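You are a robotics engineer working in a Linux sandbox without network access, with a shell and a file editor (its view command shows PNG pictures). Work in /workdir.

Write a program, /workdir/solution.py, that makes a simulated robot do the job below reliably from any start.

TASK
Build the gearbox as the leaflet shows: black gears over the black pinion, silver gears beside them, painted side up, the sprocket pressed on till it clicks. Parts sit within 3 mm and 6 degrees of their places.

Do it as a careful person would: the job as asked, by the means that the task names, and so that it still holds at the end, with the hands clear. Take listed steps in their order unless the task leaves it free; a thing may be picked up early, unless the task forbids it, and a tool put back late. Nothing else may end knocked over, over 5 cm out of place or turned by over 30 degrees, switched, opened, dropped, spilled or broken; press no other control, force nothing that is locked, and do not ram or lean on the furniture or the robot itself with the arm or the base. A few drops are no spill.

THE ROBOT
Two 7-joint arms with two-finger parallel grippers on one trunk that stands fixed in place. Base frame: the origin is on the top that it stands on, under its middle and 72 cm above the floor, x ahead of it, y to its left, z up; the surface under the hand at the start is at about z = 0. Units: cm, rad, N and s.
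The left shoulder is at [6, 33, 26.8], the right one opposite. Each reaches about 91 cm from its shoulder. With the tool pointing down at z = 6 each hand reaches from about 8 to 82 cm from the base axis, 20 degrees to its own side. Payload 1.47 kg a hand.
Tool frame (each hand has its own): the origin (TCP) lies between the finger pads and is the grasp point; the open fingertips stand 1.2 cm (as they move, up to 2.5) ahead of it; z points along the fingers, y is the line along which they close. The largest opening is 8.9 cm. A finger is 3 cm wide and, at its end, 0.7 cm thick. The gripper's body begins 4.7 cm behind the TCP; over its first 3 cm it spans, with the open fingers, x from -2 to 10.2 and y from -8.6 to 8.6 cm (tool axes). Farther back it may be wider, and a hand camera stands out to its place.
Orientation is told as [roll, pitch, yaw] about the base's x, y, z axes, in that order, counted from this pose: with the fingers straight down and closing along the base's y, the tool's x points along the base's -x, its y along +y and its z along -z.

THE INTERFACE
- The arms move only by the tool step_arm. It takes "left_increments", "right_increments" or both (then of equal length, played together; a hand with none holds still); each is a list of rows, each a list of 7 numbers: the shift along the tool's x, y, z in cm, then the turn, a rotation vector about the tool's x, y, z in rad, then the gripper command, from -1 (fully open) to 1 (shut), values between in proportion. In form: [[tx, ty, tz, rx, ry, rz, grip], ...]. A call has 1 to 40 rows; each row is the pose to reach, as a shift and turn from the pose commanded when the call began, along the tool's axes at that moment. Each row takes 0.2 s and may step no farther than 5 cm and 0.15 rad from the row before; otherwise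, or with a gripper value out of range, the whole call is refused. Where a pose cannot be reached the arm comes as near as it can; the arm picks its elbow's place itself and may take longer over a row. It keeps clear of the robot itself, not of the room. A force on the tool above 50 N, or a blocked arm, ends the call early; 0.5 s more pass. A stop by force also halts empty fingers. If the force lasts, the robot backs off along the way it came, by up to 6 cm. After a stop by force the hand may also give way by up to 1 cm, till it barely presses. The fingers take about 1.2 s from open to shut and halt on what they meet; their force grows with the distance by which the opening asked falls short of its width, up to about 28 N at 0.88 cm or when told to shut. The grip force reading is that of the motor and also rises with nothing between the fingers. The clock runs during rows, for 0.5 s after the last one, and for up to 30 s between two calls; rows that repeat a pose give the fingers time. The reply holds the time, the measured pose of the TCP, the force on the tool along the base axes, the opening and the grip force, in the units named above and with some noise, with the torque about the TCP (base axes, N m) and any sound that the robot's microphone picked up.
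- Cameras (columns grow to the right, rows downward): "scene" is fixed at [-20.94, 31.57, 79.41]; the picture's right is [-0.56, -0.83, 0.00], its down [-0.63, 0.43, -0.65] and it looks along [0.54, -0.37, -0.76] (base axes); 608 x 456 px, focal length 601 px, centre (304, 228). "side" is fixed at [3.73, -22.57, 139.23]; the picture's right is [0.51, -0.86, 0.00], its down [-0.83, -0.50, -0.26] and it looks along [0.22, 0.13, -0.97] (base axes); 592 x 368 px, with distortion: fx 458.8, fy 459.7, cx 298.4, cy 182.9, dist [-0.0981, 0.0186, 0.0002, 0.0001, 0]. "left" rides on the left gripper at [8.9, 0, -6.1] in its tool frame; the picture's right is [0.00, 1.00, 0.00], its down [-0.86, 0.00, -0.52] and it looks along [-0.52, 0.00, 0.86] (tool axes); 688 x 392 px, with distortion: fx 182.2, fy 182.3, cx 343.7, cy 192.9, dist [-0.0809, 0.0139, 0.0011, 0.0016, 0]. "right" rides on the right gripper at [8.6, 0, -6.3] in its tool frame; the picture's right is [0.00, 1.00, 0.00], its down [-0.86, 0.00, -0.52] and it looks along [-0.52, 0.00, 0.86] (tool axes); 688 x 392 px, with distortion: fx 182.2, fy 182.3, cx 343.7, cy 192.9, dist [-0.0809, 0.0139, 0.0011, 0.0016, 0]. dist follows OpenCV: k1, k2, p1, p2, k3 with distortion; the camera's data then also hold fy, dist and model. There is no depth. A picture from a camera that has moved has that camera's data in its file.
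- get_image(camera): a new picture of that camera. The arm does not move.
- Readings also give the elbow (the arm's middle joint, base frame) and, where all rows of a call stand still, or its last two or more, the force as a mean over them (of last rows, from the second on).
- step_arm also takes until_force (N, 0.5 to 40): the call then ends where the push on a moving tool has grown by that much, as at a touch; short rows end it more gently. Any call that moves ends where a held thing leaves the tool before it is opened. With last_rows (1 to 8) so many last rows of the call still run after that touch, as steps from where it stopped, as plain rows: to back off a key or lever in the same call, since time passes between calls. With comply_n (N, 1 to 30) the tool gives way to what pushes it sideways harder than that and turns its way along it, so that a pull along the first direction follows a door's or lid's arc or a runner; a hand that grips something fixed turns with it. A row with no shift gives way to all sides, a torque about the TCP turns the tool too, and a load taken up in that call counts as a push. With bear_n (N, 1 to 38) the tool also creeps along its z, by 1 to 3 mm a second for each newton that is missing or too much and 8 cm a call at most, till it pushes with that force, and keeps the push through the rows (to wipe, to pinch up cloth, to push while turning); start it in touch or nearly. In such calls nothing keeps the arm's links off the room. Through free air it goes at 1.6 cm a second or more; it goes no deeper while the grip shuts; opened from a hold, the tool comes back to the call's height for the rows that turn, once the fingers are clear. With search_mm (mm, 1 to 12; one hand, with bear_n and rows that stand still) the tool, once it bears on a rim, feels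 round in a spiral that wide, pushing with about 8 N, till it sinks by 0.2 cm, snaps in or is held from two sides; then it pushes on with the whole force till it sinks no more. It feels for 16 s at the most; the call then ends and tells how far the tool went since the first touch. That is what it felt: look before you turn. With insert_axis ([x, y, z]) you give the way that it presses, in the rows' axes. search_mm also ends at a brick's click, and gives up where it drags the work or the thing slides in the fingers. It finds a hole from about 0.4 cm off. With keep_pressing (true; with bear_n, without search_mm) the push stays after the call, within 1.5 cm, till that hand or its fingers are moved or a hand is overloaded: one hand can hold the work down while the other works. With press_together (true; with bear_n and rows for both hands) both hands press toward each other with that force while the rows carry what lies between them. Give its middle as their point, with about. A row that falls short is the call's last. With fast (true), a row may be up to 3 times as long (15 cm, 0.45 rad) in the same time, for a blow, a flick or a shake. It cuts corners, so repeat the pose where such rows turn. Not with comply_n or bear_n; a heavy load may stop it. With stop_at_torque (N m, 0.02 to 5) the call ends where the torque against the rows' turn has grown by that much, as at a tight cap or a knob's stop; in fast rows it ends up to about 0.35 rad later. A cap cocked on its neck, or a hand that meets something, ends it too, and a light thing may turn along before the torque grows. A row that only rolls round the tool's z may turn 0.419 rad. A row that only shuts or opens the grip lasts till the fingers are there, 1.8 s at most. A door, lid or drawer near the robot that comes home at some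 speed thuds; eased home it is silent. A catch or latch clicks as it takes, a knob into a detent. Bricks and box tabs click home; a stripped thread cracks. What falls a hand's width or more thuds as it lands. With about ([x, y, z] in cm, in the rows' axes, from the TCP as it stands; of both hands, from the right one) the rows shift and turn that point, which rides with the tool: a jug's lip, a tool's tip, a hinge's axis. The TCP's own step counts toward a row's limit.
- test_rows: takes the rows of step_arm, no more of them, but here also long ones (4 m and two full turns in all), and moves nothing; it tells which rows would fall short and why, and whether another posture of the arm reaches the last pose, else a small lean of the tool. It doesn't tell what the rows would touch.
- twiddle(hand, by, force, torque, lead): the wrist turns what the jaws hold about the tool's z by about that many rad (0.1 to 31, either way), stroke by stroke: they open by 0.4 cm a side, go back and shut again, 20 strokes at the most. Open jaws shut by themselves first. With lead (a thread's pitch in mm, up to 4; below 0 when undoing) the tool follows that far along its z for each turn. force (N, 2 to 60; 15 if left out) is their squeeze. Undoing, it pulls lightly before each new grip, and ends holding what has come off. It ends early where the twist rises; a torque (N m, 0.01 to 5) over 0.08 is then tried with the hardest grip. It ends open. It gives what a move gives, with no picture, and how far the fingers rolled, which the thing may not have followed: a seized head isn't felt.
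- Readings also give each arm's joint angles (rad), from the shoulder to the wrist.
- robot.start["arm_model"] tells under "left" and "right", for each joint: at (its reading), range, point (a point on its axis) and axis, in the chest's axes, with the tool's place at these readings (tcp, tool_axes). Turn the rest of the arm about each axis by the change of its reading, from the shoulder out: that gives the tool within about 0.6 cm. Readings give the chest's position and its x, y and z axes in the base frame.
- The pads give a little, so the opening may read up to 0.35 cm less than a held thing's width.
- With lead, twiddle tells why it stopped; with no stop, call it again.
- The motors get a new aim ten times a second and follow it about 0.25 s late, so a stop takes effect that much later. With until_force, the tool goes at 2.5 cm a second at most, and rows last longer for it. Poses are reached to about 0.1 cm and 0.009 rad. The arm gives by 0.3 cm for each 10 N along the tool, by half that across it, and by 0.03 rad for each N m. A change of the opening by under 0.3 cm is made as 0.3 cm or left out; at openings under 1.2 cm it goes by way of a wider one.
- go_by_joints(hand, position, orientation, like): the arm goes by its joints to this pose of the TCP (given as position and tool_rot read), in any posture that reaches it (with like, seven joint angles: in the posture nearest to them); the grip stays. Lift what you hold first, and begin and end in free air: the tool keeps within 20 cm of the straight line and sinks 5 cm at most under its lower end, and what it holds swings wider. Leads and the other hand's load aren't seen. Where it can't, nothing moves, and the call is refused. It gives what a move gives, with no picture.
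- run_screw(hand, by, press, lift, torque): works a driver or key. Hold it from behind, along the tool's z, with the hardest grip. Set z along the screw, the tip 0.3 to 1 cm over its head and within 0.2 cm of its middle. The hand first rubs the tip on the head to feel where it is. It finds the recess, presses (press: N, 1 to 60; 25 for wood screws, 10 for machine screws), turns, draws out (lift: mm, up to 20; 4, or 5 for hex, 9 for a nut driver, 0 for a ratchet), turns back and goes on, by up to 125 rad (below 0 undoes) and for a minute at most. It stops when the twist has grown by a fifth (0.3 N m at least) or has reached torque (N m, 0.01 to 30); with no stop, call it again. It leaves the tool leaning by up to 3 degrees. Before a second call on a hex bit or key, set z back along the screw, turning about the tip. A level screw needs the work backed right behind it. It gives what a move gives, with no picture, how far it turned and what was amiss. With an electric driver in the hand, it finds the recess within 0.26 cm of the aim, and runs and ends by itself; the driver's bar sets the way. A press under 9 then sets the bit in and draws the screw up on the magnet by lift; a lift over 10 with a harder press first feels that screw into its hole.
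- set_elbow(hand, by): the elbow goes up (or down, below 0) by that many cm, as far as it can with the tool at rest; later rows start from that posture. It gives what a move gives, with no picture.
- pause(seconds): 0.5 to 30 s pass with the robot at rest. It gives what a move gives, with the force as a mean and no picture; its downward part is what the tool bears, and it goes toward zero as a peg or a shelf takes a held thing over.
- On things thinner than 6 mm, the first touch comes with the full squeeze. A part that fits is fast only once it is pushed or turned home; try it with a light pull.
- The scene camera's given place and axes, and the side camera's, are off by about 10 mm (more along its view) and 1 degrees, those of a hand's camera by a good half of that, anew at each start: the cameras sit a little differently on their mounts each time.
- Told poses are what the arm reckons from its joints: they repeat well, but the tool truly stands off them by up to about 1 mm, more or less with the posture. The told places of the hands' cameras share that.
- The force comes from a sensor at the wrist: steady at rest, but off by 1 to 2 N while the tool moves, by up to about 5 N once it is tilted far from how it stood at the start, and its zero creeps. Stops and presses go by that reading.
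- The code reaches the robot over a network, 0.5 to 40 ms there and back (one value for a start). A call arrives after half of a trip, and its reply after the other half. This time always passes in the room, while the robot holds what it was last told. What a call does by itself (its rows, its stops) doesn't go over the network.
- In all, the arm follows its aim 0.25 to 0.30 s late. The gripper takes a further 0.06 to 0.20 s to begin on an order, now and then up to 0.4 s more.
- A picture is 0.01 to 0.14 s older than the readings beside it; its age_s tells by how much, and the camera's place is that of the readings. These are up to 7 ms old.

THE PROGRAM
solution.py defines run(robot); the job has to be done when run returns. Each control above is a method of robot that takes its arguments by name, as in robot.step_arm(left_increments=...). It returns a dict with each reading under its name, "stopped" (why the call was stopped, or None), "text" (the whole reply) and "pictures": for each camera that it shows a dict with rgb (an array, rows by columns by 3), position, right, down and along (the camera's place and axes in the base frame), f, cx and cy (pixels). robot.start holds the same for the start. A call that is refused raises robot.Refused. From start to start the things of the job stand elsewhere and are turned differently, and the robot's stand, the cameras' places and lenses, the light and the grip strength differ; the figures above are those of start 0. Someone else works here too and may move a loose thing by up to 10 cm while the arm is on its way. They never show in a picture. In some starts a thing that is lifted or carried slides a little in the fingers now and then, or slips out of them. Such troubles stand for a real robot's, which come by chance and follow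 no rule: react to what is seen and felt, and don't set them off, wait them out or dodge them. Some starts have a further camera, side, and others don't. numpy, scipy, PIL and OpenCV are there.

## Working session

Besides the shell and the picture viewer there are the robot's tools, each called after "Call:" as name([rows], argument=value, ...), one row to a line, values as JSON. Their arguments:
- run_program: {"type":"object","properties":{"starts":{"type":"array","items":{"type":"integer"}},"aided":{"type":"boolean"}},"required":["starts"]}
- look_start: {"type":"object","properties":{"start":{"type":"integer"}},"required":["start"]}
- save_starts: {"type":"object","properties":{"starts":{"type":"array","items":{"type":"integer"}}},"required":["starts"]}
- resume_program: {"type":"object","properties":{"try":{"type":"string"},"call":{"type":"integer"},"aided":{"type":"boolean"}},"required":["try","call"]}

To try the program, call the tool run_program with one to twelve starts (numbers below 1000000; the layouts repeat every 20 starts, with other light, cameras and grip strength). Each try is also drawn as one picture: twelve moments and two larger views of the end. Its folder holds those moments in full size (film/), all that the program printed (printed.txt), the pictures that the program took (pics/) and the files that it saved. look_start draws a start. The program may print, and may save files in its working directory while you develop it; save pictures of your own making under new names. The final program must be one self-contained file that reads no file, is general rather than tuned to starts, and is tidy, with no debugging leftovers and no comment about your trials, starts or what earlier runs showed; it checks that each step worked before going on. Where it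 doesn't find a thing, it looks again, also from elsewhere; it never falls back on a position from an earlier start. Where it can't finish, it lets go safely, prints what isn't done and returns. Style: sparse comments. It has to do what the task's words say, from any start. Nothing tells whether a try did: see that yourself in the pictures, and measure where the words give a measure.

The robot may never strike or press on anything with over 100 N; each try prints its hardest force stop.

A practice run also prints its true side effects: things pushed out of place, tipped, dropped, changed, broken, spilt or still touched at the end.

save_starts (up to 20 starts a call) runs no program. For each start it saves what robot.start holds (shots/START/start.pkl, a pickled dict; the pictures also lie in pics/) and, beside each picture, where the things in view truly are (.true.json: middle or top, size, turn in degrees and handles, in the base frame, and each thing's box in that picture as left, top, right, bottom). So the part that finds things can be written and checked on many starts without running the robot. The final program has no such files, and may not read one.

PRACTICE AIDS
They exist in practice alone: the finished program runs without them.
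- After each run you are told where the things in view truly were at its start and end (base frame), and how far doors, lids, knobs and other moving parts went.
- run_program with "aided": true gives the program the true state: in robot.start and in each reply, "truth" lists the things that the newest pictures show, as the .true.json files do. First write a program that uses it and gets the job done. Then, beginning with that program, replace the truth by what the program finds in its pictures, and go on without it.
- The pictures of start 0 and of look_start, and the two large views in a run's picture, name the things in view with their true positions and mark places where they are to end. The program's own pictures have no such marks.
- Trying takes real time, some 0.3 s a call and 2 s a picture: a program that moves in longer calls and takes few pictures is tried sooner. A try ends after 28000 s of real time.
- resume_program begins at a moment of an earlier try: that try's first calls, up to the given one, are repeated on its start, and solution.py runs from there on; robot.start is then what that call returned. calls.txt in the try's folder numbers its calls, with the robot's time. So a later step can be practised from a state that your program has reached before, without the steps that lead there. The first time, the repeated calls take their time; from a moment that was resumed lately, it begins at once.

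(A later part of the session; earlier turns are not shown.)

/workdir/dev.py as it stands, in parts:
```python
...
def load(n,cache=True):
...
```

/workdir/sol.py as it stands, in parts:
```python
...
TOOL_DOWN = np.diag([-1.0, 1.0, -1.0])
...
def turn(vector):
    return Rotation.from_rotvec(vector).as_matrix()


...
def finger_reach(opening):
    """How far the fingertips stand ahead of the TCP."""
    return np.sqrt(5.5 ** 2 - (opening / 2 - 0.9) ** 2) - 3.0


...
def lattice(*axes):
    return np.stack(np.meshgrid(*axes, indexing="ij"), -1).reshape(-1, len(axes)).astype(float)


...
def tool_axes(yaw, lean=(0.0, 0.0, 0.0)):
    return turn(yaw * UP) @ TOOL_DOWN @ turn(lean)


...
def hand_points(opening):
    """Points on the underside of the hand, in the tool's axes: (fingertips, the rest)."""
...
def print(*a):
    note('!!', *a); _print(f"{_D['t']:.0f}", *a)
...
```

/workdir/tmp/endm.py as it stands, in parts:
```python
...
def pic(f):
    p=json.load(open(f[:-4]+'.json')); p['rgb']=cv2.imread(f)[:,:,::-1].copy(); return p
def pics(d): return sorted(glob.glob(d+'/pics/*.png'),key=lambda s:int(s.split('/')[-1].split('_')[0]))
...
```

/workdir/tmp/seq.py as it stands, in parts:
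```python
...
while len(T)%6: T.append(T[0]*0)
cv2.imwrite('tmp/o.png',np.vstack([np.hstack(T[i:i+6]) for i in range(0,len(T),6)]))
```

```bash
cd /workdir && ls runs/039_start138/pics/*.png | xargs -n1 basename | tr '\n' ' '; echo; cat tmp/endm.py | head -40; sed -n 290,345p runs/039_start138/calls.txt | tr '\n' ';'
```

```text
000_left.png 000_right.png 000_scene.png 000_side.png 005_left.png 008_left.png 010_left.png 012_left.png 015_left.png 017_left.png 019_left.png 022_left.png 024_left.png 026_left.png 029_left.png 035_right.png 037_right.png 040_right.png 042_right.png 045_right.png 047_right.png 049_right.png 052_right.png 054_right.png 056_right.png 059_right.png 065_right.png 070_right.png 075_right.png 079_right.png 088_right.png 093_right.png 098_right.png 102_right.png 106_right.png 115_right.png 122_left.png 127_left.png 142_left.png 145_left.png 149_left.png 154_left.png 158_left.png 162_left.png 173_left.png 180_right.png 184_right.png 189_right.png 198_right.png 205_left.png 209_left.png 213_left.png 223_left.png 227_left.png 232_left.png 236_left.png 245_left.png 249_left.png 253_left.png 258_left.png 266_left.png 271_left.png 275_left.png 279_left.png 288_left.png 292_left.png 296_left.png 301_left.png 309_left.png 316_right.png 320_right.png 324_right.png 333_right.png 337_right.png 345_right.png 348_right.png 351_right.png 359_left.png 365_left.png 368_left.png 372_left.png 380_right.png 388_left.png 390_left.png 393_left.png 395_left.png 397_left.png 399_left.png 401_left.png 403_left.png 405_left.png 407_left.png 410_left.png 416_right.png 418_right.png 420_right.png 422_right.png 424_right.png 426_right.png 428_right.png 430_right.png 432_right.png 434_right.png 436_right.png 444_left.png 450_left.png 453_left.png 456_left.png 465_right.png 475_right.png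 479_right.png 483_right.png 492_left.png 498_left.png 501_left.png 504_left.png 511_right.png 520_left.png 522_left.png 524_left.png 526_left.png 528_left.png 530_left.png 532_left.png 534_left.png 536_left.png 538_left.png 540_left.png 546_right.png 548_right.png 550_right.png 552_right.png 554_right.png 556_right.png 558_right.png 560_right.png 562_right.png 564_right.png 566_right.png 574_left.png 584_left.png 588_left.png 591_left.png 597_right.png 603_right.png 607_right.png 610_right.png 620_left.png 
from dev import *
import json
def pic(f):
    p=json.load(open(f[:-4]+'.json')); p['rgb']=cv2.imread(f)[:,:,::-1].copy(); return p
def pics(d): return sorted(glob.glob(d+'/pics/*.png'),key=lambda s:int(s.split('/')[-1].split('_')[0]))
s0=pickle.load(open('shots/0/start.pkl','rb'))
def mount(h):
    return Mount(s0['pictures'][h],np.array(s0[h+'_position']),Rotation.from_euler('xyz',s0[h+'_tool_rot']).as_matrix()@TOOL_DOWN,np.array([6,33 if h=='left' else -33,0.]))
if __name__=='__main__':
  for d in sorted(glob.glob(f'runs/{sys.argv[1]}_start*')):
    F=pics(d); h=F[-1].split('_')[-1][:-4]; M=mount(h)
    V=[View(pic(f),M,8.8) for f in [f for f in F if f.endswith(h+'.png')][1:12]]
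    calibrate(M,V); g=wood_gain(V); v=View(pic(F[-1]),M,3.7); v.gain=g
    c=np.array(next(t for t in truth(int(d.split('start')[1])) if tname(t)=='plain shaft')['centre'])+[-15.5,-1,0]
    pose=(np.array([c[0],c[1],1.5]),turn(np.pi/2*UP))
    pose=refine(SHAPES['lugs'],[v],verify('lugs',[v],pose,0.9,anywhere=True).pose,np.eye(3),[UP])[0]
    out=[]
    for name,al,home in (('sprocket',0,10.6),('bearing',4.2,9.7),('bridge',0,9.4)):
        r=np.arange(-0.6,1.3,0.05); sc=scan(SHAPES[name],[v],(pose[0]+pose[1]@[al,0,home],pose[1]),r[:,None]*UP)
        out.append(f'{name} {r[sc.argmax()]:+.2f} ({sc.max():.2f})')
    print(d[5:],pose[0],*out,flush=True)
290 527.0 s step_arm;291 527.0 s get_image;292 528.2 s test_rows;293 531.1 s step_arm;294 536.6 s step_arm;295 536.6 s get_image;296 537.6 s step_arm;297 539.6 s step_arm;298 541.8 s step_arm;299 542.7 s step_arm;300 544.5 s step_arm;301 544.5 s test_rows;302 546.7 s step_arm;303 546.7 s get_image;304 546.7 s test_rows;305 549.9 s step_arm;306 549.9 s get_image;307 549.9 s test_rows;308 553.1 s step_arm;309 553.1 s get_image;310 554.5 s test_rows;311 555.9 s step_arm;312 560.9 s step_arm;313 560.9 s test_rows;314 565.9 s step_arm;315 571.3 s step_arm;316 571.3 s get_image;317 572.3 s step_arm;318 574.0 s step_arm;319 576.1 s step_arm;320 576.1 s test_rows;321 578.9 s step_arm;322 578.9 s get_image;323 579.0 s test_rows;324 582.1 s step_arm;325 582.1 s get_image;326 582.2 s test_rows;327 585.4 s step_arm;328 585.4 s get_image;329 587.2 s test_rows;330 588.6 s step_arm;331 592.8 s step_arm;332 592.8 s test_rows;333 597.6 s step_arm;334 599.0 s set_elbow;335 604.4 s step_arm;336 604.4 s get_image;337 605.4 s step_arm;338 607.0 s step_arm;339 609.2 s step_arm;340 610.6 s step_arm;341 615.2 s step_arm;342 619.8 s step_arm;343 619.8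 s get_image;344 623.0 s step_arm;345 623.0 s get_image;
```

```bash
cd /workdir && export PYTHONPATH=tmp:$PYTHONPATH && ./py - <<'E'
from endm import *
import json
F=pics('runs/039_start138')
names=[f.split('/')[-1][:-4] for f in F]
sel=['345_right','348_right','351_right','359_left','365_left','380_right','444_left','465_right']
T=[]
for n in sel:
    f=F[names.index(n)]; im=cv2.imread(f)[:,94:594].copy(); j=json.load(open(f[:-4]+'.json'))
    print(n,np.round(j['position'],1),np.round(j['along'],2))
    cv2.putText(im,n,(3,18),0,0.6,(0,0,255),2); T.append(im)
cv2.imwrite('tmp/o.png',np.vstack([np.hstack(T[i:i+4]) for i in range(0,8,4)]))
E
```

```text
345_right [35.3  8.7 24.3] [ 0.26 -0.44 -0.86]
348_right [43.   6.5 24.2] [-0.45 -0.26 -0.86]
351_right [41.  -1.  24.2] [-0.26  0.45 -0.86]
359_left [31.2  3.4 15.1] [ 0.23 -0.   -0.97]
365_left [35.  -1.5 24.4] [ 0.26  0.44 -0.86]
380_right [31.6  5.  15.1] [ 0.22 -0.06 -0.97]
444_left [31.4  3.4 15.1] [ 0.23 -0.   -0.97]
465_right [31.4  3.3 15.2] [ 0.22 -0.   -0.97]
```

View /workdir/tmp/o.png

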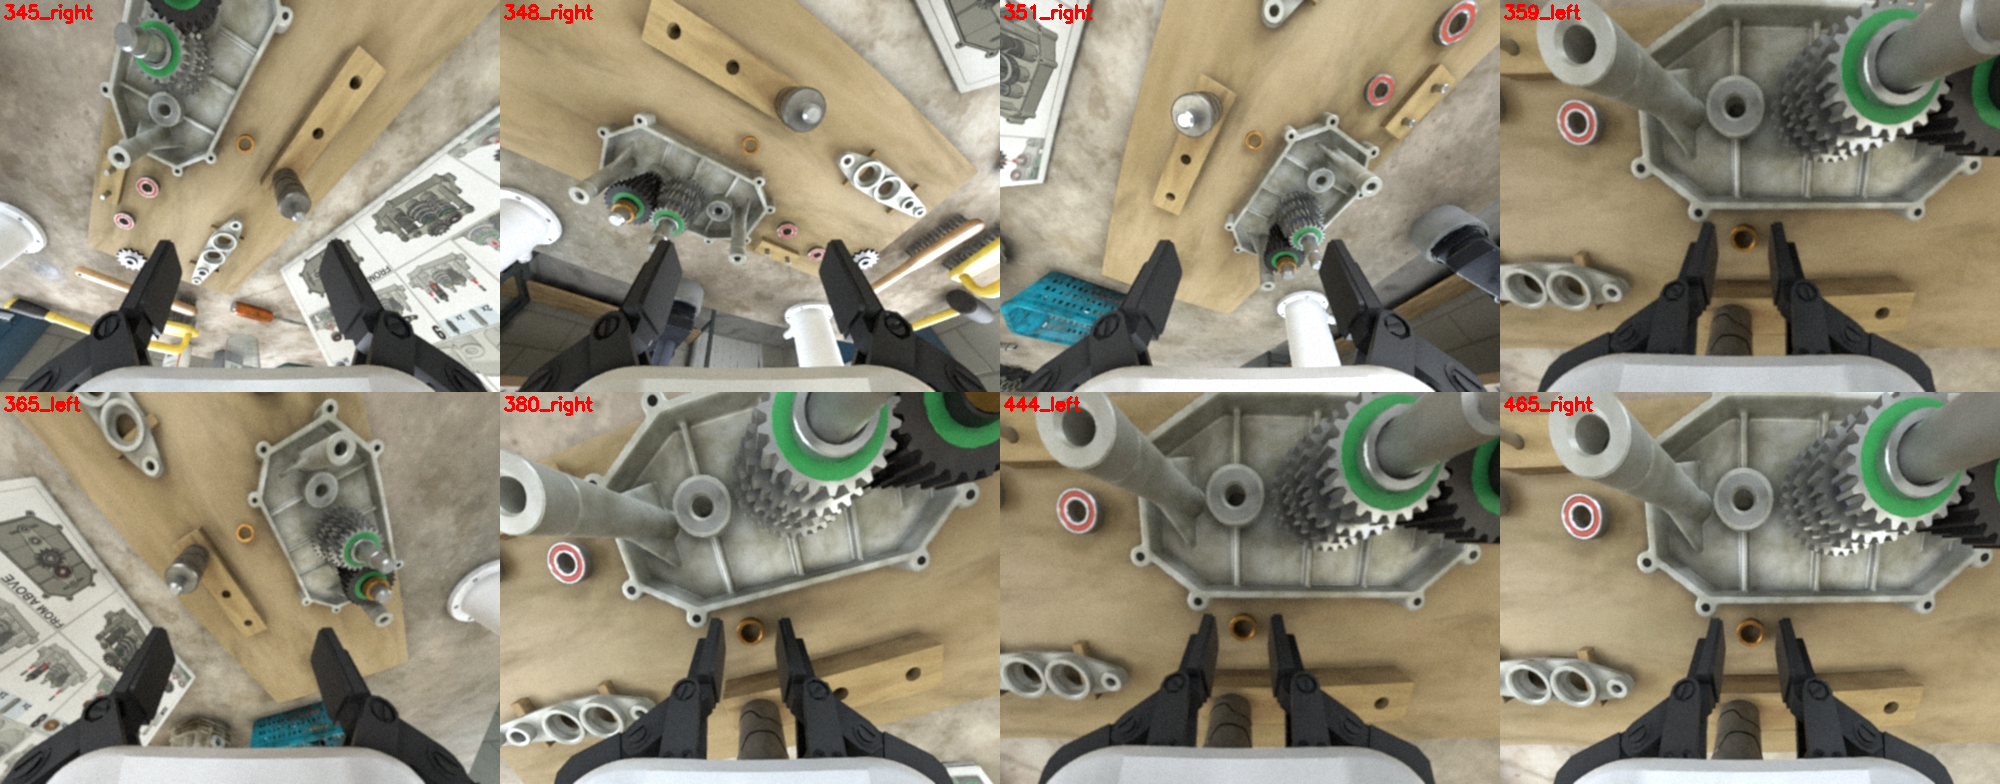

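```bash
cd /workdir && sed -n 345,366p runs/039_start138/calls.txt | tr '\n' ';'; echo; sed -n 410,432p runs/039_start138/calls.txt | tr '\n' ';'; cat dev.py | head -60; cat runs/039_start138/pics/444_left.json
```

```text
345 623.0 s get_image;346 625.0 s step_arm;347 626.1 s set_elbow;348 626.1 s get_image;349 627.9 s step_arm;350 627.9 s get_image;351 629.7 s step_arm;352 629.7 s get_image;353 631.7 s step_arm;354 631.7 s get_image;355 633.5 s step_arm;356 633.5 s get_image;357 636.7 s step_arm;358 636.7 s get_image;359 638.9 s step_arm;360 638.9 s get_image;361 641.7 s step_arm;362 641.7 s get_image;363 643.7 s step_arm;364 645.0 s set_elbow;365 645.0 s get_image;366 646.4 s step_arm;
410 718.2 s test_rows;411 719.5 s step_arm;412 723.7 s step_arm;413 723.8 s test_rows;414 728.7 s step_arm;415 729.8 s set_elbow;416 735.2 s step_arm;417 735.2 s get_image;418 736.2 s step_arm;419 737.8 s step_arm;420 740.0 s step_arm;421 741.3 s step_arm;422 745.1 s step_arm;423 747.4 s go_by_joints;424 747.4 s test_rows;425 749.2 s step_arm;426 750.1 s set_elbow;427 750.1 s get_image;428 750.1 s test_rows;429 753.3 s step_arm;430 754.1 s set_elbow;431 754.2 s get_image;432 754.2 s test_rows;import sys,glob,pickle,time,importlib,numpy as np,cv2,os
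np.set_printoptions(suppress=True,linewidth=220,precision=2)
def build(out='sol.py',hooks=True,sab=''):
    s=''.join(open(f).read() for f in sorted(glob.glob('/workdir/src/*.py')))
    if hooks: s+=open('/workdir/hooks.py').read().replace('#SAB',sab)
    open('/workdir/'+out,'w').write(s.rstrip('\n')+'\n')
build()
import sol
from sol import *
import builtins; print=builtins.print
from geo import grid
GOOD=[n for n in range(20,40) if n not in (24,27,31)]
def truth(n):
    import json
    o={}
    for f in glob.glob(f'/workdir/shots/{n%20}/pics/*.true.json'):
        for t in json.load(open(f))['things']: o[(t['name'],tuple(t['centre']))]=t
    return list(o.values())
def load(n,cache=True):
    s,L=pickle.load(open(glob.glob(f'/workdir/runs/0[12][019]_start{n}/log.pkl')[0],'rb'))
    V={};M={}
    f=f'/workdir/tmp/mount{n}.pkl'
    for h in HANDS:
        M[h]=Mount(s['pictures'][h],np.array(s[h+'_position']),Rotation.from_euler('xyz',s[h+'_tool_rot']).as_matrix()@TOOL_DOWN,np.array([6,33 if h=='left' else -33,0.]))
        V[h]=[View(p,M[h],r[h+'_opening']) for t,c,p,r,T in L if c==h]
    if cache and os.path.exists(f):
        c=pickle.load(open(f,'rb'))
        for h in HANDS:
            M[h].origin,M[h].axes,M[h].droop=c[h]
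            for v in V[h]: v.set_mount(M[h])
    else:
        for h in HANDS:
            t=time.time();b=calibrate(M[h],V[h])
            print(n,h,M[h].origin-M[h].told_origin,np.degrees(turn_vector(M[h].axes@M[h].told_axes.T)),np.degrees(M[h].droop),round(time.time()-t,1))
        pickle.dump({h:(M[h].origin,M[h].axes,M[h].droop) for h in HANDS},open(f,'wb'))
    return V,M
def loadg(n):
    V,M=load(n)
    for h in HANDS:
        g=wood_gain(V[h])
        for v in V[h]: v.gain=g
    return V['left']+V['right']
def tname(t):
    n=t['name'].replace(' ringed','')
    return {'bronze spacer':'spacer','ball bearing':'bearing','dowel pin':'dowel','drive sprocket':'sprocket','bearing plate':'bridge','gearbox case':'case'}.get(n,n)
def overlay(shape,view,pose,size=200):
    p=Patch(view,shape,pose,0.3)
    if not p.usable: return np.zeros((size,2*size,3),np.uint8)
    a=np.clip(p.colours,0,255).astype(np.uint8)[:,:,::-1];k=size/max(a.shape[:2])
    a=cv2.resize(a,None,fx=k,fy=k,interpolation=cv2.INTER_CUBIC)
    b=a.copy();l=cv2.resize(p.labels(pose,8),a.shape[1::-1],interpolation=cv2.INTER_NEAREST)
    e=(l!=np.roll(l,1,0))|(l!=np.roll(l,1,1));b[e]=(255,0,255)
    return np.hstack([a,b])

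def views(run):
    f=glob.glob(f'/workdir/runs/{run}*/views.pkl');assert len(f)==1,f
    L=pickle.load(open(f[0],'rb'))
    for e in L:
        v=View.__new__(View);v.__dict__.update(e['view']);v.rgb=cv2.imdecode(v.rgb,1);v.free=cv2.imdecode(v.free,0);e['view']=v
    return L
{"position": [31.4, 3.37, 15.11], "right": [-0.0029, 1.0, -0.0009], "down": [0.9732, 0.0031, 0.2302], "along": [0.2303, -0.0003, -0.9732], "f": 182.2, "cx": 343.7, "cy": 192.9, "fy": 182.3, "dist": [-0.0809, 0.0139, 0.0011, 0.0016, 0], "model": "radial", "age_s": 0.044}
```

```bash
cd /workdir && cp solution.py final_v2.py && cat > solution.py <<'E'
import numpy as np
from scipy.spatial.transform import Rotation as R
def run(robot):
    s=robot.start
    ax=R.from_euler('xyz',s['left_tool_rot']).as_matrix()@np.diag([-1,1,-1.])
    print(s['left_position'],s['left_tool_rot'],s['left_opening'],s['left_contact_force'],s['left_wrist_torque'])
    g=1-s['left_opening']/4.44
    d=np.array([0,0,-3.5])@ax
    r=robot.step_arm(left_increments=[[*map(float,d*k/14),0,0,0,g] for k in range(1,15)],until_force=5)
    r=robot.pause(seconds=0.5)
    print(r['left_position'],r['left_tool_rot'],r['left_opening'],r['left_contact_force'],r['left_wrist_torque'])
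    for c in ('scene','side','left'): robot.get_image(camera=c)
E
```

```text
(no output)
```

Call:
resume_program(try="039_start138", call=418)

```text
start 138: the program ran to its end; ended at 741 s after 5 calls; force stops 0; side effects: none; picture: runs/040_start138/film.png
truly, at the start (base frame, cm): pinion shaft middle [44.0, 15.0, 6.6], turned -90.0 degrees; plain shaft middle [44.0, 9.0, 7.3], turned -90.0 degrees; red ringed silver gear middle [17.3, 37.9, 0.7], turned 80.0 degrees; yellow ringed silver gear middle [33.5, 25.5, 2.2], turned -90.0 degrees; yellow ringed black gear middle [18.3, 16.6, 0.7], turned 72.0 degrees; blue ringed silver gear middle [32.7, 37.2, 2.2], turned -104.0 degrees; blue ringed black gear middle [35.2, -19.4, 2.2], turned -175.0 degrees; green ringed silver gear middle [36.4, -10.1, 2.2], turned 162.0 degrees; green ringed black gear middle [43.9, 27.4, 2.2], turned -99.0 degrees; bronze spacer middle [50.5, 10.7, 1.9], turned 108.0 degrees; dowel pin middle [24.0, -7.8, 3.0], turned -90.0 degrees; ball bearing middle [26.9, -16.7, 2.0], turned 142.0 degrees; bronze spacer middle [38.2, 3.9, 1.9], turned 6.0 degrees; dowel pin middle [24.0, -12.0, 3.0], turned -90.0 degrees; ball bearing middle [28.8, -8.6, 2.0], turned 114.0 degrees; shift drum middle [44.0, 2.5, 6.8], turned -90.0 degrees
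truly, at the end (base frame, cm): pinion shaft middle [28.5, 12.2, 7.2], turned -90.0 degrees; plain shaft middle [28.5, 8.0, 7.9], turned -90.0 degrees; red ringed silver gear middle [28.5, 8.0, 5.2], turned -27.0 degrees; yellow ringed silver gear middle [28.5, 8.0, 6.6], turned -103.0 degrees; yellow ringed black gear middle [28.5, 12.2, 6.6], turned -29.0 degrees; blue ringed silver gear middle [28.5, 8.0, 8.0], turned -164.0 degrees; blue ringed black gear middle [28.5, 12.2, 8.0], turned 154.0 degrees; green ringed silver gear middle [28.6, 8.0, 9.4], turned 87.0 degrees; green ringed black gear middle [28.6, 12.2, 9.4], turned -145.0 degrees; bronze spacer middle [28.5, 12.1, 10.5], turned 33.0 degrees; ball bearing middle [26.9, -16.7, 2.0], turned 142.0 degrees; bronze spacer middle [37.8, 3.4, 1.9], turned 24.0 degrees; dowel pin middle [24.0, -12.0, 3.0], turned -90.0 degrees; ball bearing middle [28.8, -8.6, 2.0], turned 114.0 degrees; shift drum middle [44.0, 2.5, 6.8], turned -90.0 degrees; bearing plate middle [42.5, -16.0, 2.8], turned -90.0 degrees
[33.0, 55.0, 34.94] [0.002, 0.003, 2.6] 8.85 [0.7, 0.7, 0.2] [-0.08, 0.11, 0.01]
[32.98, 55.01, 31.48] [0.002, 0.003, 2.6] 8.85 [0.8, 0.7, 0.1] [-0.08, 0.14, 0.01]
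```

```bash
cd /workdir && sed -i "s/left_/right_/g; s/'side','left'/'side','right'/" solution.py && cat solution.py | head -8
```

```text
import numpy as np
from scipy.spatial.transform import Rotation as R
def run(robot):
    s=robot.start
    ax=R.from_euler('xyz',s['right_tool_rot']).as_matrix()@np.diag([-1,1,-1.])
    print(s['right_position'],s['right_tool_rot'],s['right_opening'],s['right_contact_force'],s['right_wrist_torque'])
    g=1-s['right_opening']/4.44
    d=np.array([0,0,-3.5])@ax
```

Call:
resume_program(try="039_start138", call=418)

```text
start 138: the program ran to its end; ended at 739 s after 5 calls; force stops 0; side effects: none; picture: runs/041_start138/film.png
truly, at the start (base frame, cm): pinion shaft middle [44.0, 15.0, 6.6], turned -90.0 degrees; plain shaft middle [44.0, 9.0, 7.3], turned -90.0 degrees; red ringed silver gear middle [17.3, 37.9, 0.7], turned 80.0 degrees; yellow ringed silver gear middle [33.5, 25.5, 2.2], turned -90.0 degrees; yellow ringed black gear middle [18.3, 16.6, 0.7], turned 72.0 degrees; blue ringed silver gear middle [32.7, 37.2, 2.2], turned -104.0 degrees; blue ringed black gear middle [35.2, -19.4, 2.2], turned -175.0 degrees; green ringed silver gear middle [36.4, -10.1, 2.2], turned 162.0 degrees; green ringed black gear middle [43.9, 27.4, 2.2], turned -99.0 degrees; bronze spacer middle [50.5, 10.7, 1.9], turned 108.0 degrees; dowel pin middle [24.0, -7.8, 3.0], turned -90.0 degrees; ball bearing middle [26.9, -16.7, 2.0], turned 142.0 degrees; bronze spacer middle [38.2, 3.9, 1.9], turned 6.0 degrees; dowel pin middle [24.0, -12.0, 3.0], turned -90.0 degrees; ball bearing middle [28.8, -8.6, 2.0], turned 114.0 degrees; shift drum middle [44.0, 2.5, 6.8], turned -90.0 degrees
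truly, at the end (base frame, cm): pinion shaft middle [28.5, 12.2, 7.2], turned -90.0 degrees; plain shaft middle [28.5, 8.0, 7.9], turned -90.0 degrees; red ringed silver gear middle [28.5, 8.0, 5.2], turned -27.0 degrees; yellow ringed silver gear middle [28.5, 8.0, 6.6], turned -103.0 degrees; yellow ringed black gear middle [28.5, 12.2, 6.6], turned -29.0 degrees; blue ringed silver gear middle [28.5, 8.0, 8.0], turned -164.0 degrees; blue ringed black gear middle [28.5, 12.2, 8.0], turned 154.0 degrees; green ringed silver gear middle [28.6, 8.0, 9.4], turned 87.0 degrees; green ringed black gear middle [28.6, 12.2, 9.4], turned -145.0 degrees; bronze spacer middle [28.5, 12.1, 10.5], turned 33.0 degrees; ball bearing middle [26.9, -16.7, 2.0], turned 142.0 degrees; bronze spacer middle [37.8, 3.4, 1.9], turned 24.0 degrees; dowel pin middle [24.0, -12.0, 3.0], turned -90.0 degrees; ball bearing middle [28.8, -8.6, 2.0], turned 114.0 degrees; shift drum middle [44.0, 2.5, 6.8], turned -90.0 degrees; bearing plate middle [42.5, -16.0, 2.8], turned -90.0 degrees
[37.77, 3.23, 6.44] [0.0, 0.309, 0.005] 3.39 [0.2, 0.1, -0.9] [-0.03, 0.04, 0.03]
[37.79, 3.35, 5.36] [0.002, 0.307, 0.005] 3.39 [0.3, 0.2, -0.4] [-0.02, 0.02, 0.02]
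```

```bash
cd /workdir && ls runs/041_start138/pics && ./py - <<'E'
import cv2,glob,numpy as np
F=sorted(glob.glob('runs/041_start138/pics/*.png'))
s=cv2.imread([f for f in F if 'scene' in f][-1]); d=cv2.imread([f for f in F if 'side' in f][-1]); r=cv2.imread([f for f in F if 'right' in f][-1])
a=cv2.resize(s,None,fx=1.6,fy=1.6,interpolation=cv2.INTER_CUBIC)
b=np.vstack([cv2.resize(d,(688,338)),r]); 
b=cv2.resize(b,(688,a.shape[0]))
cv2.imwrite('tmp/o.png',np.hstack([a,b]))
E
```

```text
471_scene.json
471_scene.png
472_side.json
472_side.png
473_right.json
473_right.png
```

View /workdir/tmp/o.png

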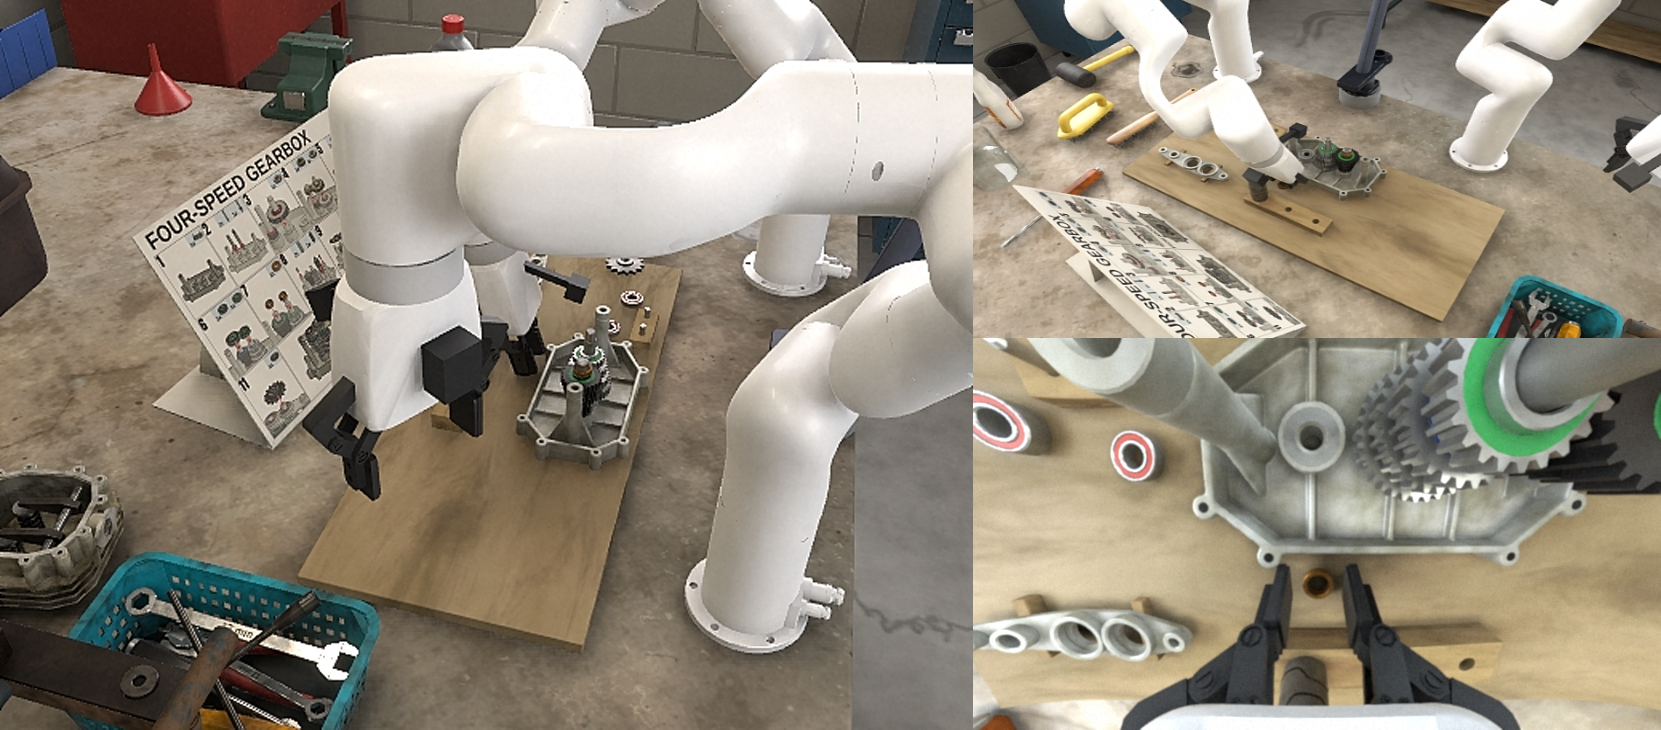

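```bash
cd /workdir && sed -n 60,106p src/c_shapes.py
```

```text
                if area > 0:
                    drawn.append((both, face))
        return drawn


def gear_shape(paint, body, width):
    face, side = ("black", "black side") if body == "black" else ("steel", "teeth")
    return Shape([(width / 2 + 0.05, 0.0, 1.05, side, face), (min(1.57, width / 2 - 0.08), 1.05, 1.06, paint, paint),
                  (1.12, 1.05, 1.4, side, face)], [(0.77, 0.0, 1.4, "hole", "through")])


GEAR_WIDTHS = {("red", "silver"): 5.6, ("yellow", "black"): 3.1, ("yellow", "silver"): 4.9, ("blue", "black"): 3.7,
               ("blue", "silver"): 4.3, ("green", "black"): 4.5, ("green", "silver"): 3.5}
# Places along the case's axis, from the plain shaft's bore.
PINION_AT, DRUM_AT, POSTS_AT = 4.2, -5.0, (8.2, -8.2)
LUGS = [(7.5, -6.39), (-7.5, -6.43), (11.0, -3.08), (-11.0, -3.5), (11.0, 3.5), (-11.0, 3.1), (8.1, 6.21), (-6.1, 6.2)]

SHAPES = {f"{paint} {body} gear": gear_shape(paint, body, width) for (paint, body), width in GEAR_WIDTHS.items()}
SHAPES["spacer"] = Shape([(1.1, 0, 0.7, "bronze side", "bronze")], [(0.78, 0, 0.7, "bronze side", "inside")])
SHAPES["bearing"] = Shape([(1.6, 0.02, 0.88, "steel side", "race"), (1.38, 0.01, 0.02, "seal", "seal"),
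                           (1.38, 0.88, 0.89, "seal", "seal"), (0.97, 0, 0.01, "race", "race"),
                           (0.97, 0.89, 0.9, "race", "race")], [(0.74, 0, 0.9, "hole", "through")])
SHAPES["sprocket"] = Shape([(2.85, 0.2, 0.4, "tips", "tips"), (2.4, 0.1, 0.6, "black", "black"),
                            (1.3, 0.6, 1.1, "black side", "black")],
                           [(0.62, 0, 1.1, "bore", "through")])
SHAPES["dowel"] = Shape([(0.4, 0, 2.2, "steel side", "end")], rim=0.35)
SHAPES["pinion shaft"] = Shape([(0.55, 0, 1.7, "steel side", "end"), (1.25, 1.7, 2.9, "black side", "black"),
                                (1.05, 2.9, 3.3, "red", "red"), (0.7, 3.3, 9.4, "steel side", "end")])
SHAPES["plain shaft"] = Shape([(0.55, 0, 1.6, "steel side", "end"), (1.05, 1.6, 2.0, "steel side", "steel"),
                               (0.7, 2.0, 9.4, "steel side", "steel"), (0.55, 9.4, 10.8, "steel side", "end")])
SHAPES["shift drum"] = Shape([(0.55, 0, 1.7, "steel side", "end"), (1.6, 1.7, 7.8, "drum side", "steel"),
                              (0.6, 7.8, 9.8, "steel side", "end")])
SHAPES["bridge"] = Shape(
    [([(0.85, 8.2), (2.0, 4.2), (2.0, 0), (0.85, -8.2)], 0, 0.5, "cast side", "floor")]
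    + [([(r, x)], 0.5, 0.9, "cast side", "cast")
       for r, x in ((0.9, 8.2), (2.07, 4.2), (2.07, 0), (1.1, -5), (0.9, -8.2))],
    [([(1.63, x)], 0.35, 0.9, "cast side", "floor") for x in (4.2, 0)]
    + [([(1.16, x)], 0, 0.35, "cast side", "through") for x in (4.2, 0)]
    + [([(r, x)], 0, 0.9, "hole", "through") for r, x in ((0.45, 8.2), (0.7, -5), (0.45, -8.2))])
LUG_PRISMS = [([(r, *lug)], z, z, colour, colour) for lug in LUGS
              for r, z, colour in ((0.72, 2.52, "cast"), (0.27, 2.55, "bore"))]
SHAPES["lugs"] = Shape(LUG_PRISMS, rim=0.0)
SHAPES["case"] = Shape(
    [([(0.25, 0.96 * x, 0.93 * y) for x, y in LUGS], 0, 2.5, "cast side", "cast"),
     ([(0.1, 0.93 * x, 0.88 * y) for x, y in LUGS], 2.51, 2.51, "floor", "floor")] + LUG_PRISMS
    + [([(r, x)], z, z, colour, colour) for x in (PINION_AT, 0, DRUM_AT)
       for r, z, colour in ((1.65, 2.65, "cast"), (0.6, 2.7, "bore"))])
```

```bash
cd /workdir && cat > solution.py <<'E'
import numpy as np
from scipy.spatial.transform import Rotation as R
def run(robot):
    s=robot.start
    ax=R.from_euler('xyz',s['right_tool_rot']).as_matrix()@np.diag([-1,1,-1.])
    g=1-s['right_opening']/4.44
    def show(r): print(r['right_position'],r['right_tool_rot'],r['right_opening'],r['right_contact_force'],r['right_wrist_torque'])
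    show(s)
    for dz in (-0.5,-0.3,-0.2,-0.2,-0.2,-0.2,-0.2,-0.2):
        d=np.array([0,0,dz])@ax
        r=robot.step_arm(right_increments=[[*map(float,d),0,0,0,g]]*4)
        show(r)
        if r['right_contact_force'][2]>14: break
    for c in ('side','right'): robot.get_image(camera=c)
E
```

```text
(no output)
```

Call:
resume_program(try="039_start138", call=418)

```text
start 138: the program ran to its end; ended at 747 s after 10 calls; force stops 0; side effects: gb drum is still touched; picture: runs/042_start138/film.png
truly, at the start (base frame, cm): pinion shaft middle [44.0, 15.0, 6.6], turned -90.0 degrees; plain shaft middle [44.0, 9.0, 7.3], turned -90.0 degrees; red ringed silver gear middle [17.3, 37.9, 0.7], turned 80.0 degrees; yellow ringed silver gear middle [33.5, 25.5, 2.2], turned -90.0 degrees; yellow ringed black gear middle [18.3, 16.6, 0.7], turned 72.0 degrees; blue ringed silver gear middle [32.7, 37.2, 2.2], turned -104.0 degrees; blue ringed black gear middle [35.2, -19.4, 2.2], turned -175.0 degrees; green ringed silver gear middle [36.4, -10.1, 2.2], turned 162.0 degrees; green ringed black gear middle [43.9, 27.4, 2.2], turned -99.0 degrees; bronze spacer middle [50.5, 10.7, 1.9], turned 108.0 degrees; dowel pin middle [24.0, -7.8, 3.0], turned -90.0 degrees; ball bearing middle [26.9, -16.7, 2.0], turned 142.0 degrees; bronze spacer middle [38.2, 3.9, 1.9], turned 6.0 degrees; dowel pin middle [24.0, -12.0, 3.0], turned -90.0 degrees; ball bearing middle [28.8, -8.6, 2.0], turned 114.0 degrees; shift drum middle [44.0, 2.5, 6.8], turned -90.0 degrees
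truly, at the end (base frame, cm): pinion shaft middle [28.5, 12.2, 7.2], turned -90.0 degrees; plain shaft middle [28.5, 8.0, 7.9], turned -90.0 degrees; red ringed silver gear middle [28.5, 8.0, 5.2], turned -27.0 degrees; yellow ringed silver gear middle [28.5, 8.0, 6.6], turned -103.0 degrees; yellow ringed black gear middle [28.5, 12.2, 6.6], turned -29.0 degrees; blue ringed silver gear middle [28.5, 8.0, 8.0], turned -164.0 degrees; blue ringed black gear middle [28.5, 12.2, 8.0], turned 154.0 degrees; green ringed silver gear middle [28.6, 8.0, 9.4], turned 87.0 degrees; green ringed black gear middle [28.5, 12.2, 9.4], turned -145.0 degrees; bronze spacer middle [28.5, 12.1, 10.5], turned 33.0 degrees; ball bearing middle [26.9, -16.7, 2.0], turned 142.0 degrees; bronze spacer middle [37.8, 3.4, 1.9], turned 24.0 degrees; ball bearing middle [28.8, -8.6, 2.0], turned 114.0 degrees; shift drum middle [44.0, 2.5, 6.8], turned -90.0 degrees; bearing plate middle [42.5, -16.0, 2.8], turned -90.0 degrees; drive sprocket middle [29.7, -26.3, 2.1], turned 175.0 degrees
[37.77, 3.23, 6.44] [0.0, 0.309, 0.005] 3.39 [0.2, 0.1, -0.9] [-0.03, 0.04, 0.03]
[37.75, 3.26, 6.02] [0.002, 0.309, 0.005] 3.39 [2.3, 0.7, 0.4] [-0.02, -0.01, 0.06]
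[37.81, 3.3, 5.71] [0.002, 0.309, 0.005] 3.39 [2.8, 1.2, 0.7] [0.01, 0.02, 0.05]
[37.8, 3.31, 5.55] [0.002, 0.309, 0.005] 3.39 [2.9, 0.9, 1.0] [-0.02, 0.02, 0.06]
[37.78, 3.36, 5.35] [0.0, 0.305, 0.006] 3.39 [0.4, 0.6, 1.5] [-0.08, -0.1, 0.07]
[37.82, 3.39, 5.3] [0.0, 0.297, 0.003] 3.39 [0.8, 0.2, 5.0] [-0.08, -0.31, 0.03]
[37.88, 3.39, 5.23] [0.0, 0.29, 0.004] 3.39 [-0.2, -0.1, 7.4] [-0.08, -0.53, -0.01]
[37.93, 3.42, 5.18] [0.003, 0.281, 0.004] 3.39 [-0.4, -1.3, 10.3] [-0.01, -0.71, -0.06]
[38.03, 3.49, 5.14] [0.005, 0.274, 0.002] 3.39 [-0.9, -1.6, 13.5] [-0.05, -0.98, -0.11]
```

```bash
cd /workdir && export PYTHONPATH=tmp:$PYTHONPATH && ls tmp/*.py | tr '\n' ' ' && ./py - <<'E'
from endm import *
f='runs/041_start138/pics/471_scene.png'; p=pic(f); im=cv2.imread(f)
def proj(P):
    d=P-np.array(p['position']); z=d@np.array(p['along'])
    return np.c_[p['cx']+p['f']*(d@np.array(p['right']))/z,p['cy']+p['f']*(d@np.array(p['down']))/z]
K=4; x0,y0,x1,y1=170,130,400,330
big=cv2.resize(im[y0:y1,x0:x1],None,fx=K,fy=K,interpolation=cv2.INTER_CUBIC); raw=big.copy()
ax=tool_axes(2.6); tcp=np.array([33,55,34.94])
def draw(P,c,tcp=tcp,ax=ax):
    for q in (proj(tcp+P@ax.T)-[x0,y0]+0.5)*K: cv2.circle(big,tuple(np.int32(q)),3,c,-1)
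t,r=hand_points(8.85)
draw(t,(0,255,0)); draw(lattice([-6.8,-4],[-1.5,1.5],[-10.5,-15]),(0,0,255)); draw(lattice([-6.8,-4],[-1.5,1.5],[-8]),(255,0,255))
draw(lattice([-2,2],[-5,5],[-4.7]),(255,255,0))
cv2.imwrite('tmp/o.png',np.hstack([raw,big]))
E
```

```text
tmp/am.py tmp/ba.py tmp/ba2.py tmp/base.py tmp/d1.py tmp/d2.py tmp/d3.py tmp/d4.py tmp/d5.py tmp/dw.py tmp/e1.py tmp/e2.py tmp/e3.py tmp/e30.py tmp/e31.py tmp/e32.py tmp/e33.py tmp/e4.py tmp/e40.py tmp/e41.py tmp/e42.py tmp/e43.py tmp/e5.py tmp/e6.py tmp/e7.py tmp/ed.py tmp/endm.py tmp/endpics.py tmp/g1.py tmp/g2.py tmp/g3.py tmp/g4.py tmp/hy.py tmp/hz.py tmp/leaf.py tmp/mk.py tmp/mk2.py tmp/mkx.py tmp/mos.py tmp/moves.py tmp/probes.py tmp/seq.py tmp/slides.py tmp/slides2.py tmp/slips.py tmp/solution_023.py tmp/t1.py tmp/t10.py tmp/t11.py tmp/t12.py tmp/t13.py tmp/t14.py tmp/t15.py tmp/t16.py tmp/t17.py tmp/t18.py tmp/t19.py tmp/t2.py tmp/t3.py tmp/t4.py tmp/t5.py tmp/t6.py tmp/t7.py tmp/t8.py tmp/t9.py tmp/v1.py tmp/v2.py tmp/v3.py tmp/x1.py 
```

View /workdir/tmp/o.png

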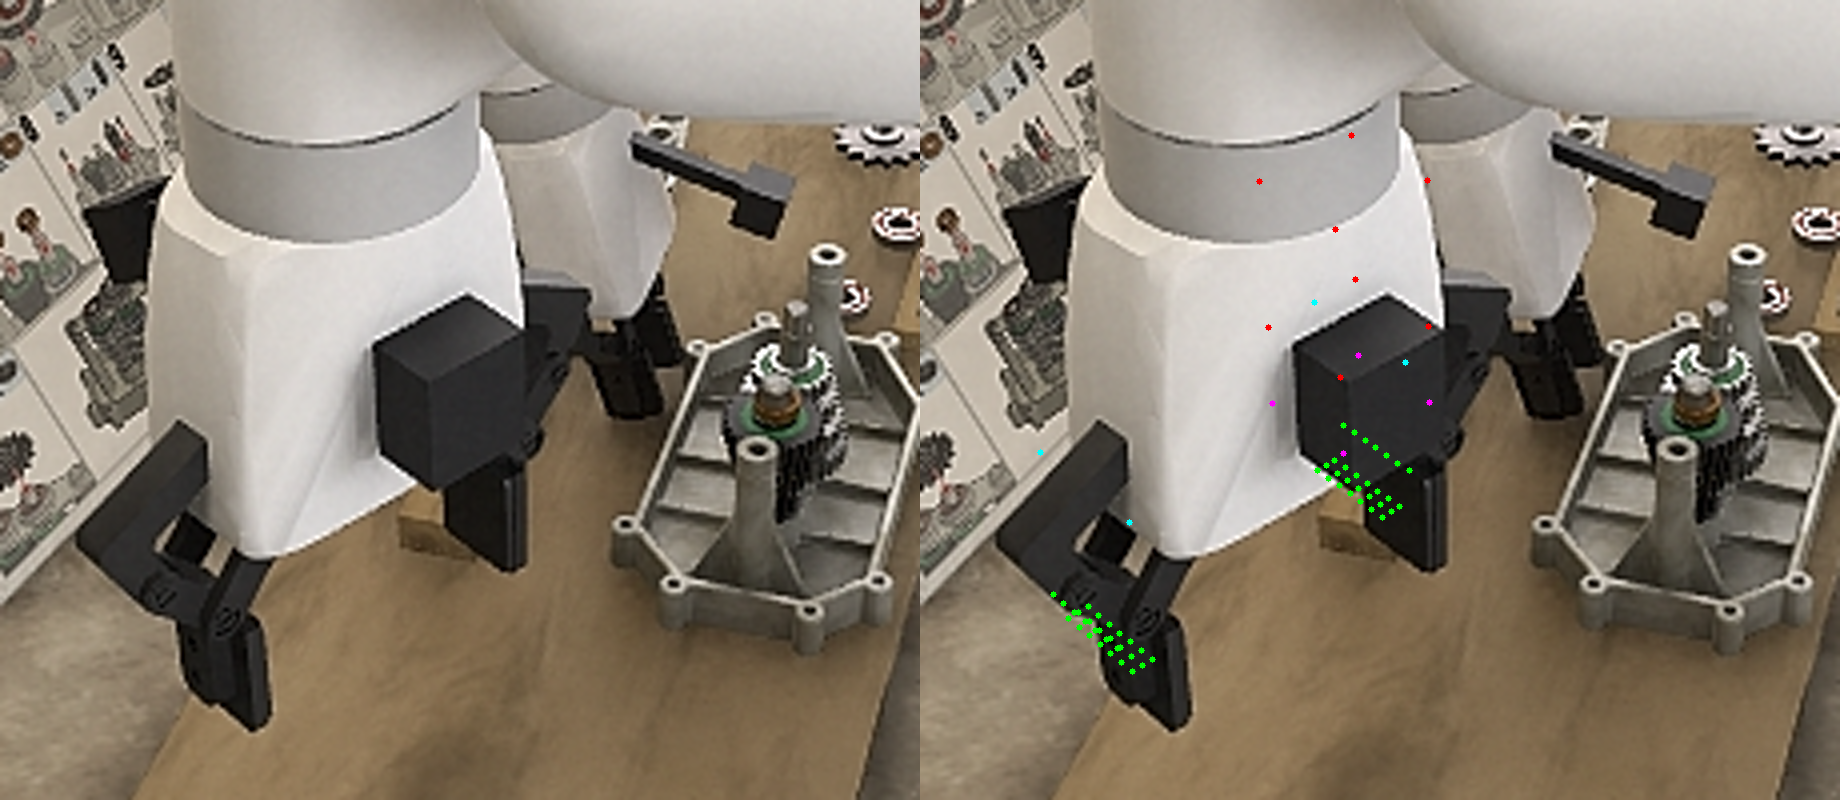

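```bash
cd /workdir && export PYTHONPATH=tmp:$PYTHONPATH && ./py - <<'E'
from endm import *
from scipy.optimize import least_squares
out=[]
f='runs/041_start138/pics/471_scene.png'; p=pic(f); im=cv2.imread(f)
A=np.array([p['right'],p['down'],p['along']]).T; O=np.array(p['position'])
def proj(P,c):
    d=(P-O-c[:3])@(turn(c[3:])@A)
    return np.c_[p['cx']+p['f']*d[:,0]/d[:,2],p['cy']+p['f']*d[:,1]/d[:,2]]
K=4; x0,y0=170,130
axl=tool_axes(2.6); tl=np.array([33,55,34.94]); fr=finger_reach(8.85)
W=np.array([[28.5,-0.2,10.9],[28.5,16.2,10.9],[28.5,8,13.3],[28.5+6.39,15.5,4.05],[28.5+3.08,19,4.05],[28.5-3.5,19,4.05],[28.5-6.21,16.1,4.05],[28.5+6.43,0.5,4.05]])
U=np.array([[826,255],[758,449],[795,307],[623,524],[673,584],[808,611],[878,580],[699,346]])/K-0.5+[x0,y0]
c=least_squares(lambda c:np.r_[(proj(W,c)-U).ravel(),c[:3]*0.3,c[3:]*15],np.zeros(6)).x
print(c,(proj(W,c)-U).round(1).tolist())
K=8; x0,y0,x1,y1=280,130,400,250
big=cv2.resize(im[y0:y1,x0:x1],None,fx=K,fy=K,interpolation=cv2.INTER_CUBIC); raw=big.copy()
ax=Rotation.from_euler('xyz',[0.002,0.307,0.005]).as_matrix()@TOOL_DOWN; tcp=np.array([37.79,3.35,5.36])
def draw(P,col):
    for q in (proj(tcp+np.array(P)@ax.T,c)-[x0,y0]+0.5)*K: cv2.circle(big,tuple(np.int32(q)),4,col,-1)
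draw([[8.6,0,-6.3]],(0,0,255)); draw(lattice([7.4,10.2],[-1.2,1.2],[-5.5,-8.5]),(255,0,255)); draw(lattice([3,5,7],[0],[-8,-10,-12]),(0,255,0))
draw(lattice([-2,2],[-5,5],[-4.7]),(255,255,0))
cv2.imwrite('tmp/o.png',np.hstack([raw,big]))
E
```

```text
[ 0.06 -0.8   0.74 -0.01 -0.01  0.02] [[0.2, -0.2], [-0.4, -0.1], [0.3, -0.0], [0.5, 0.1], [0.0, -0.1], [0.2, -0.2], [-0.3, 0.3], [-0.4, 0.2]]
```

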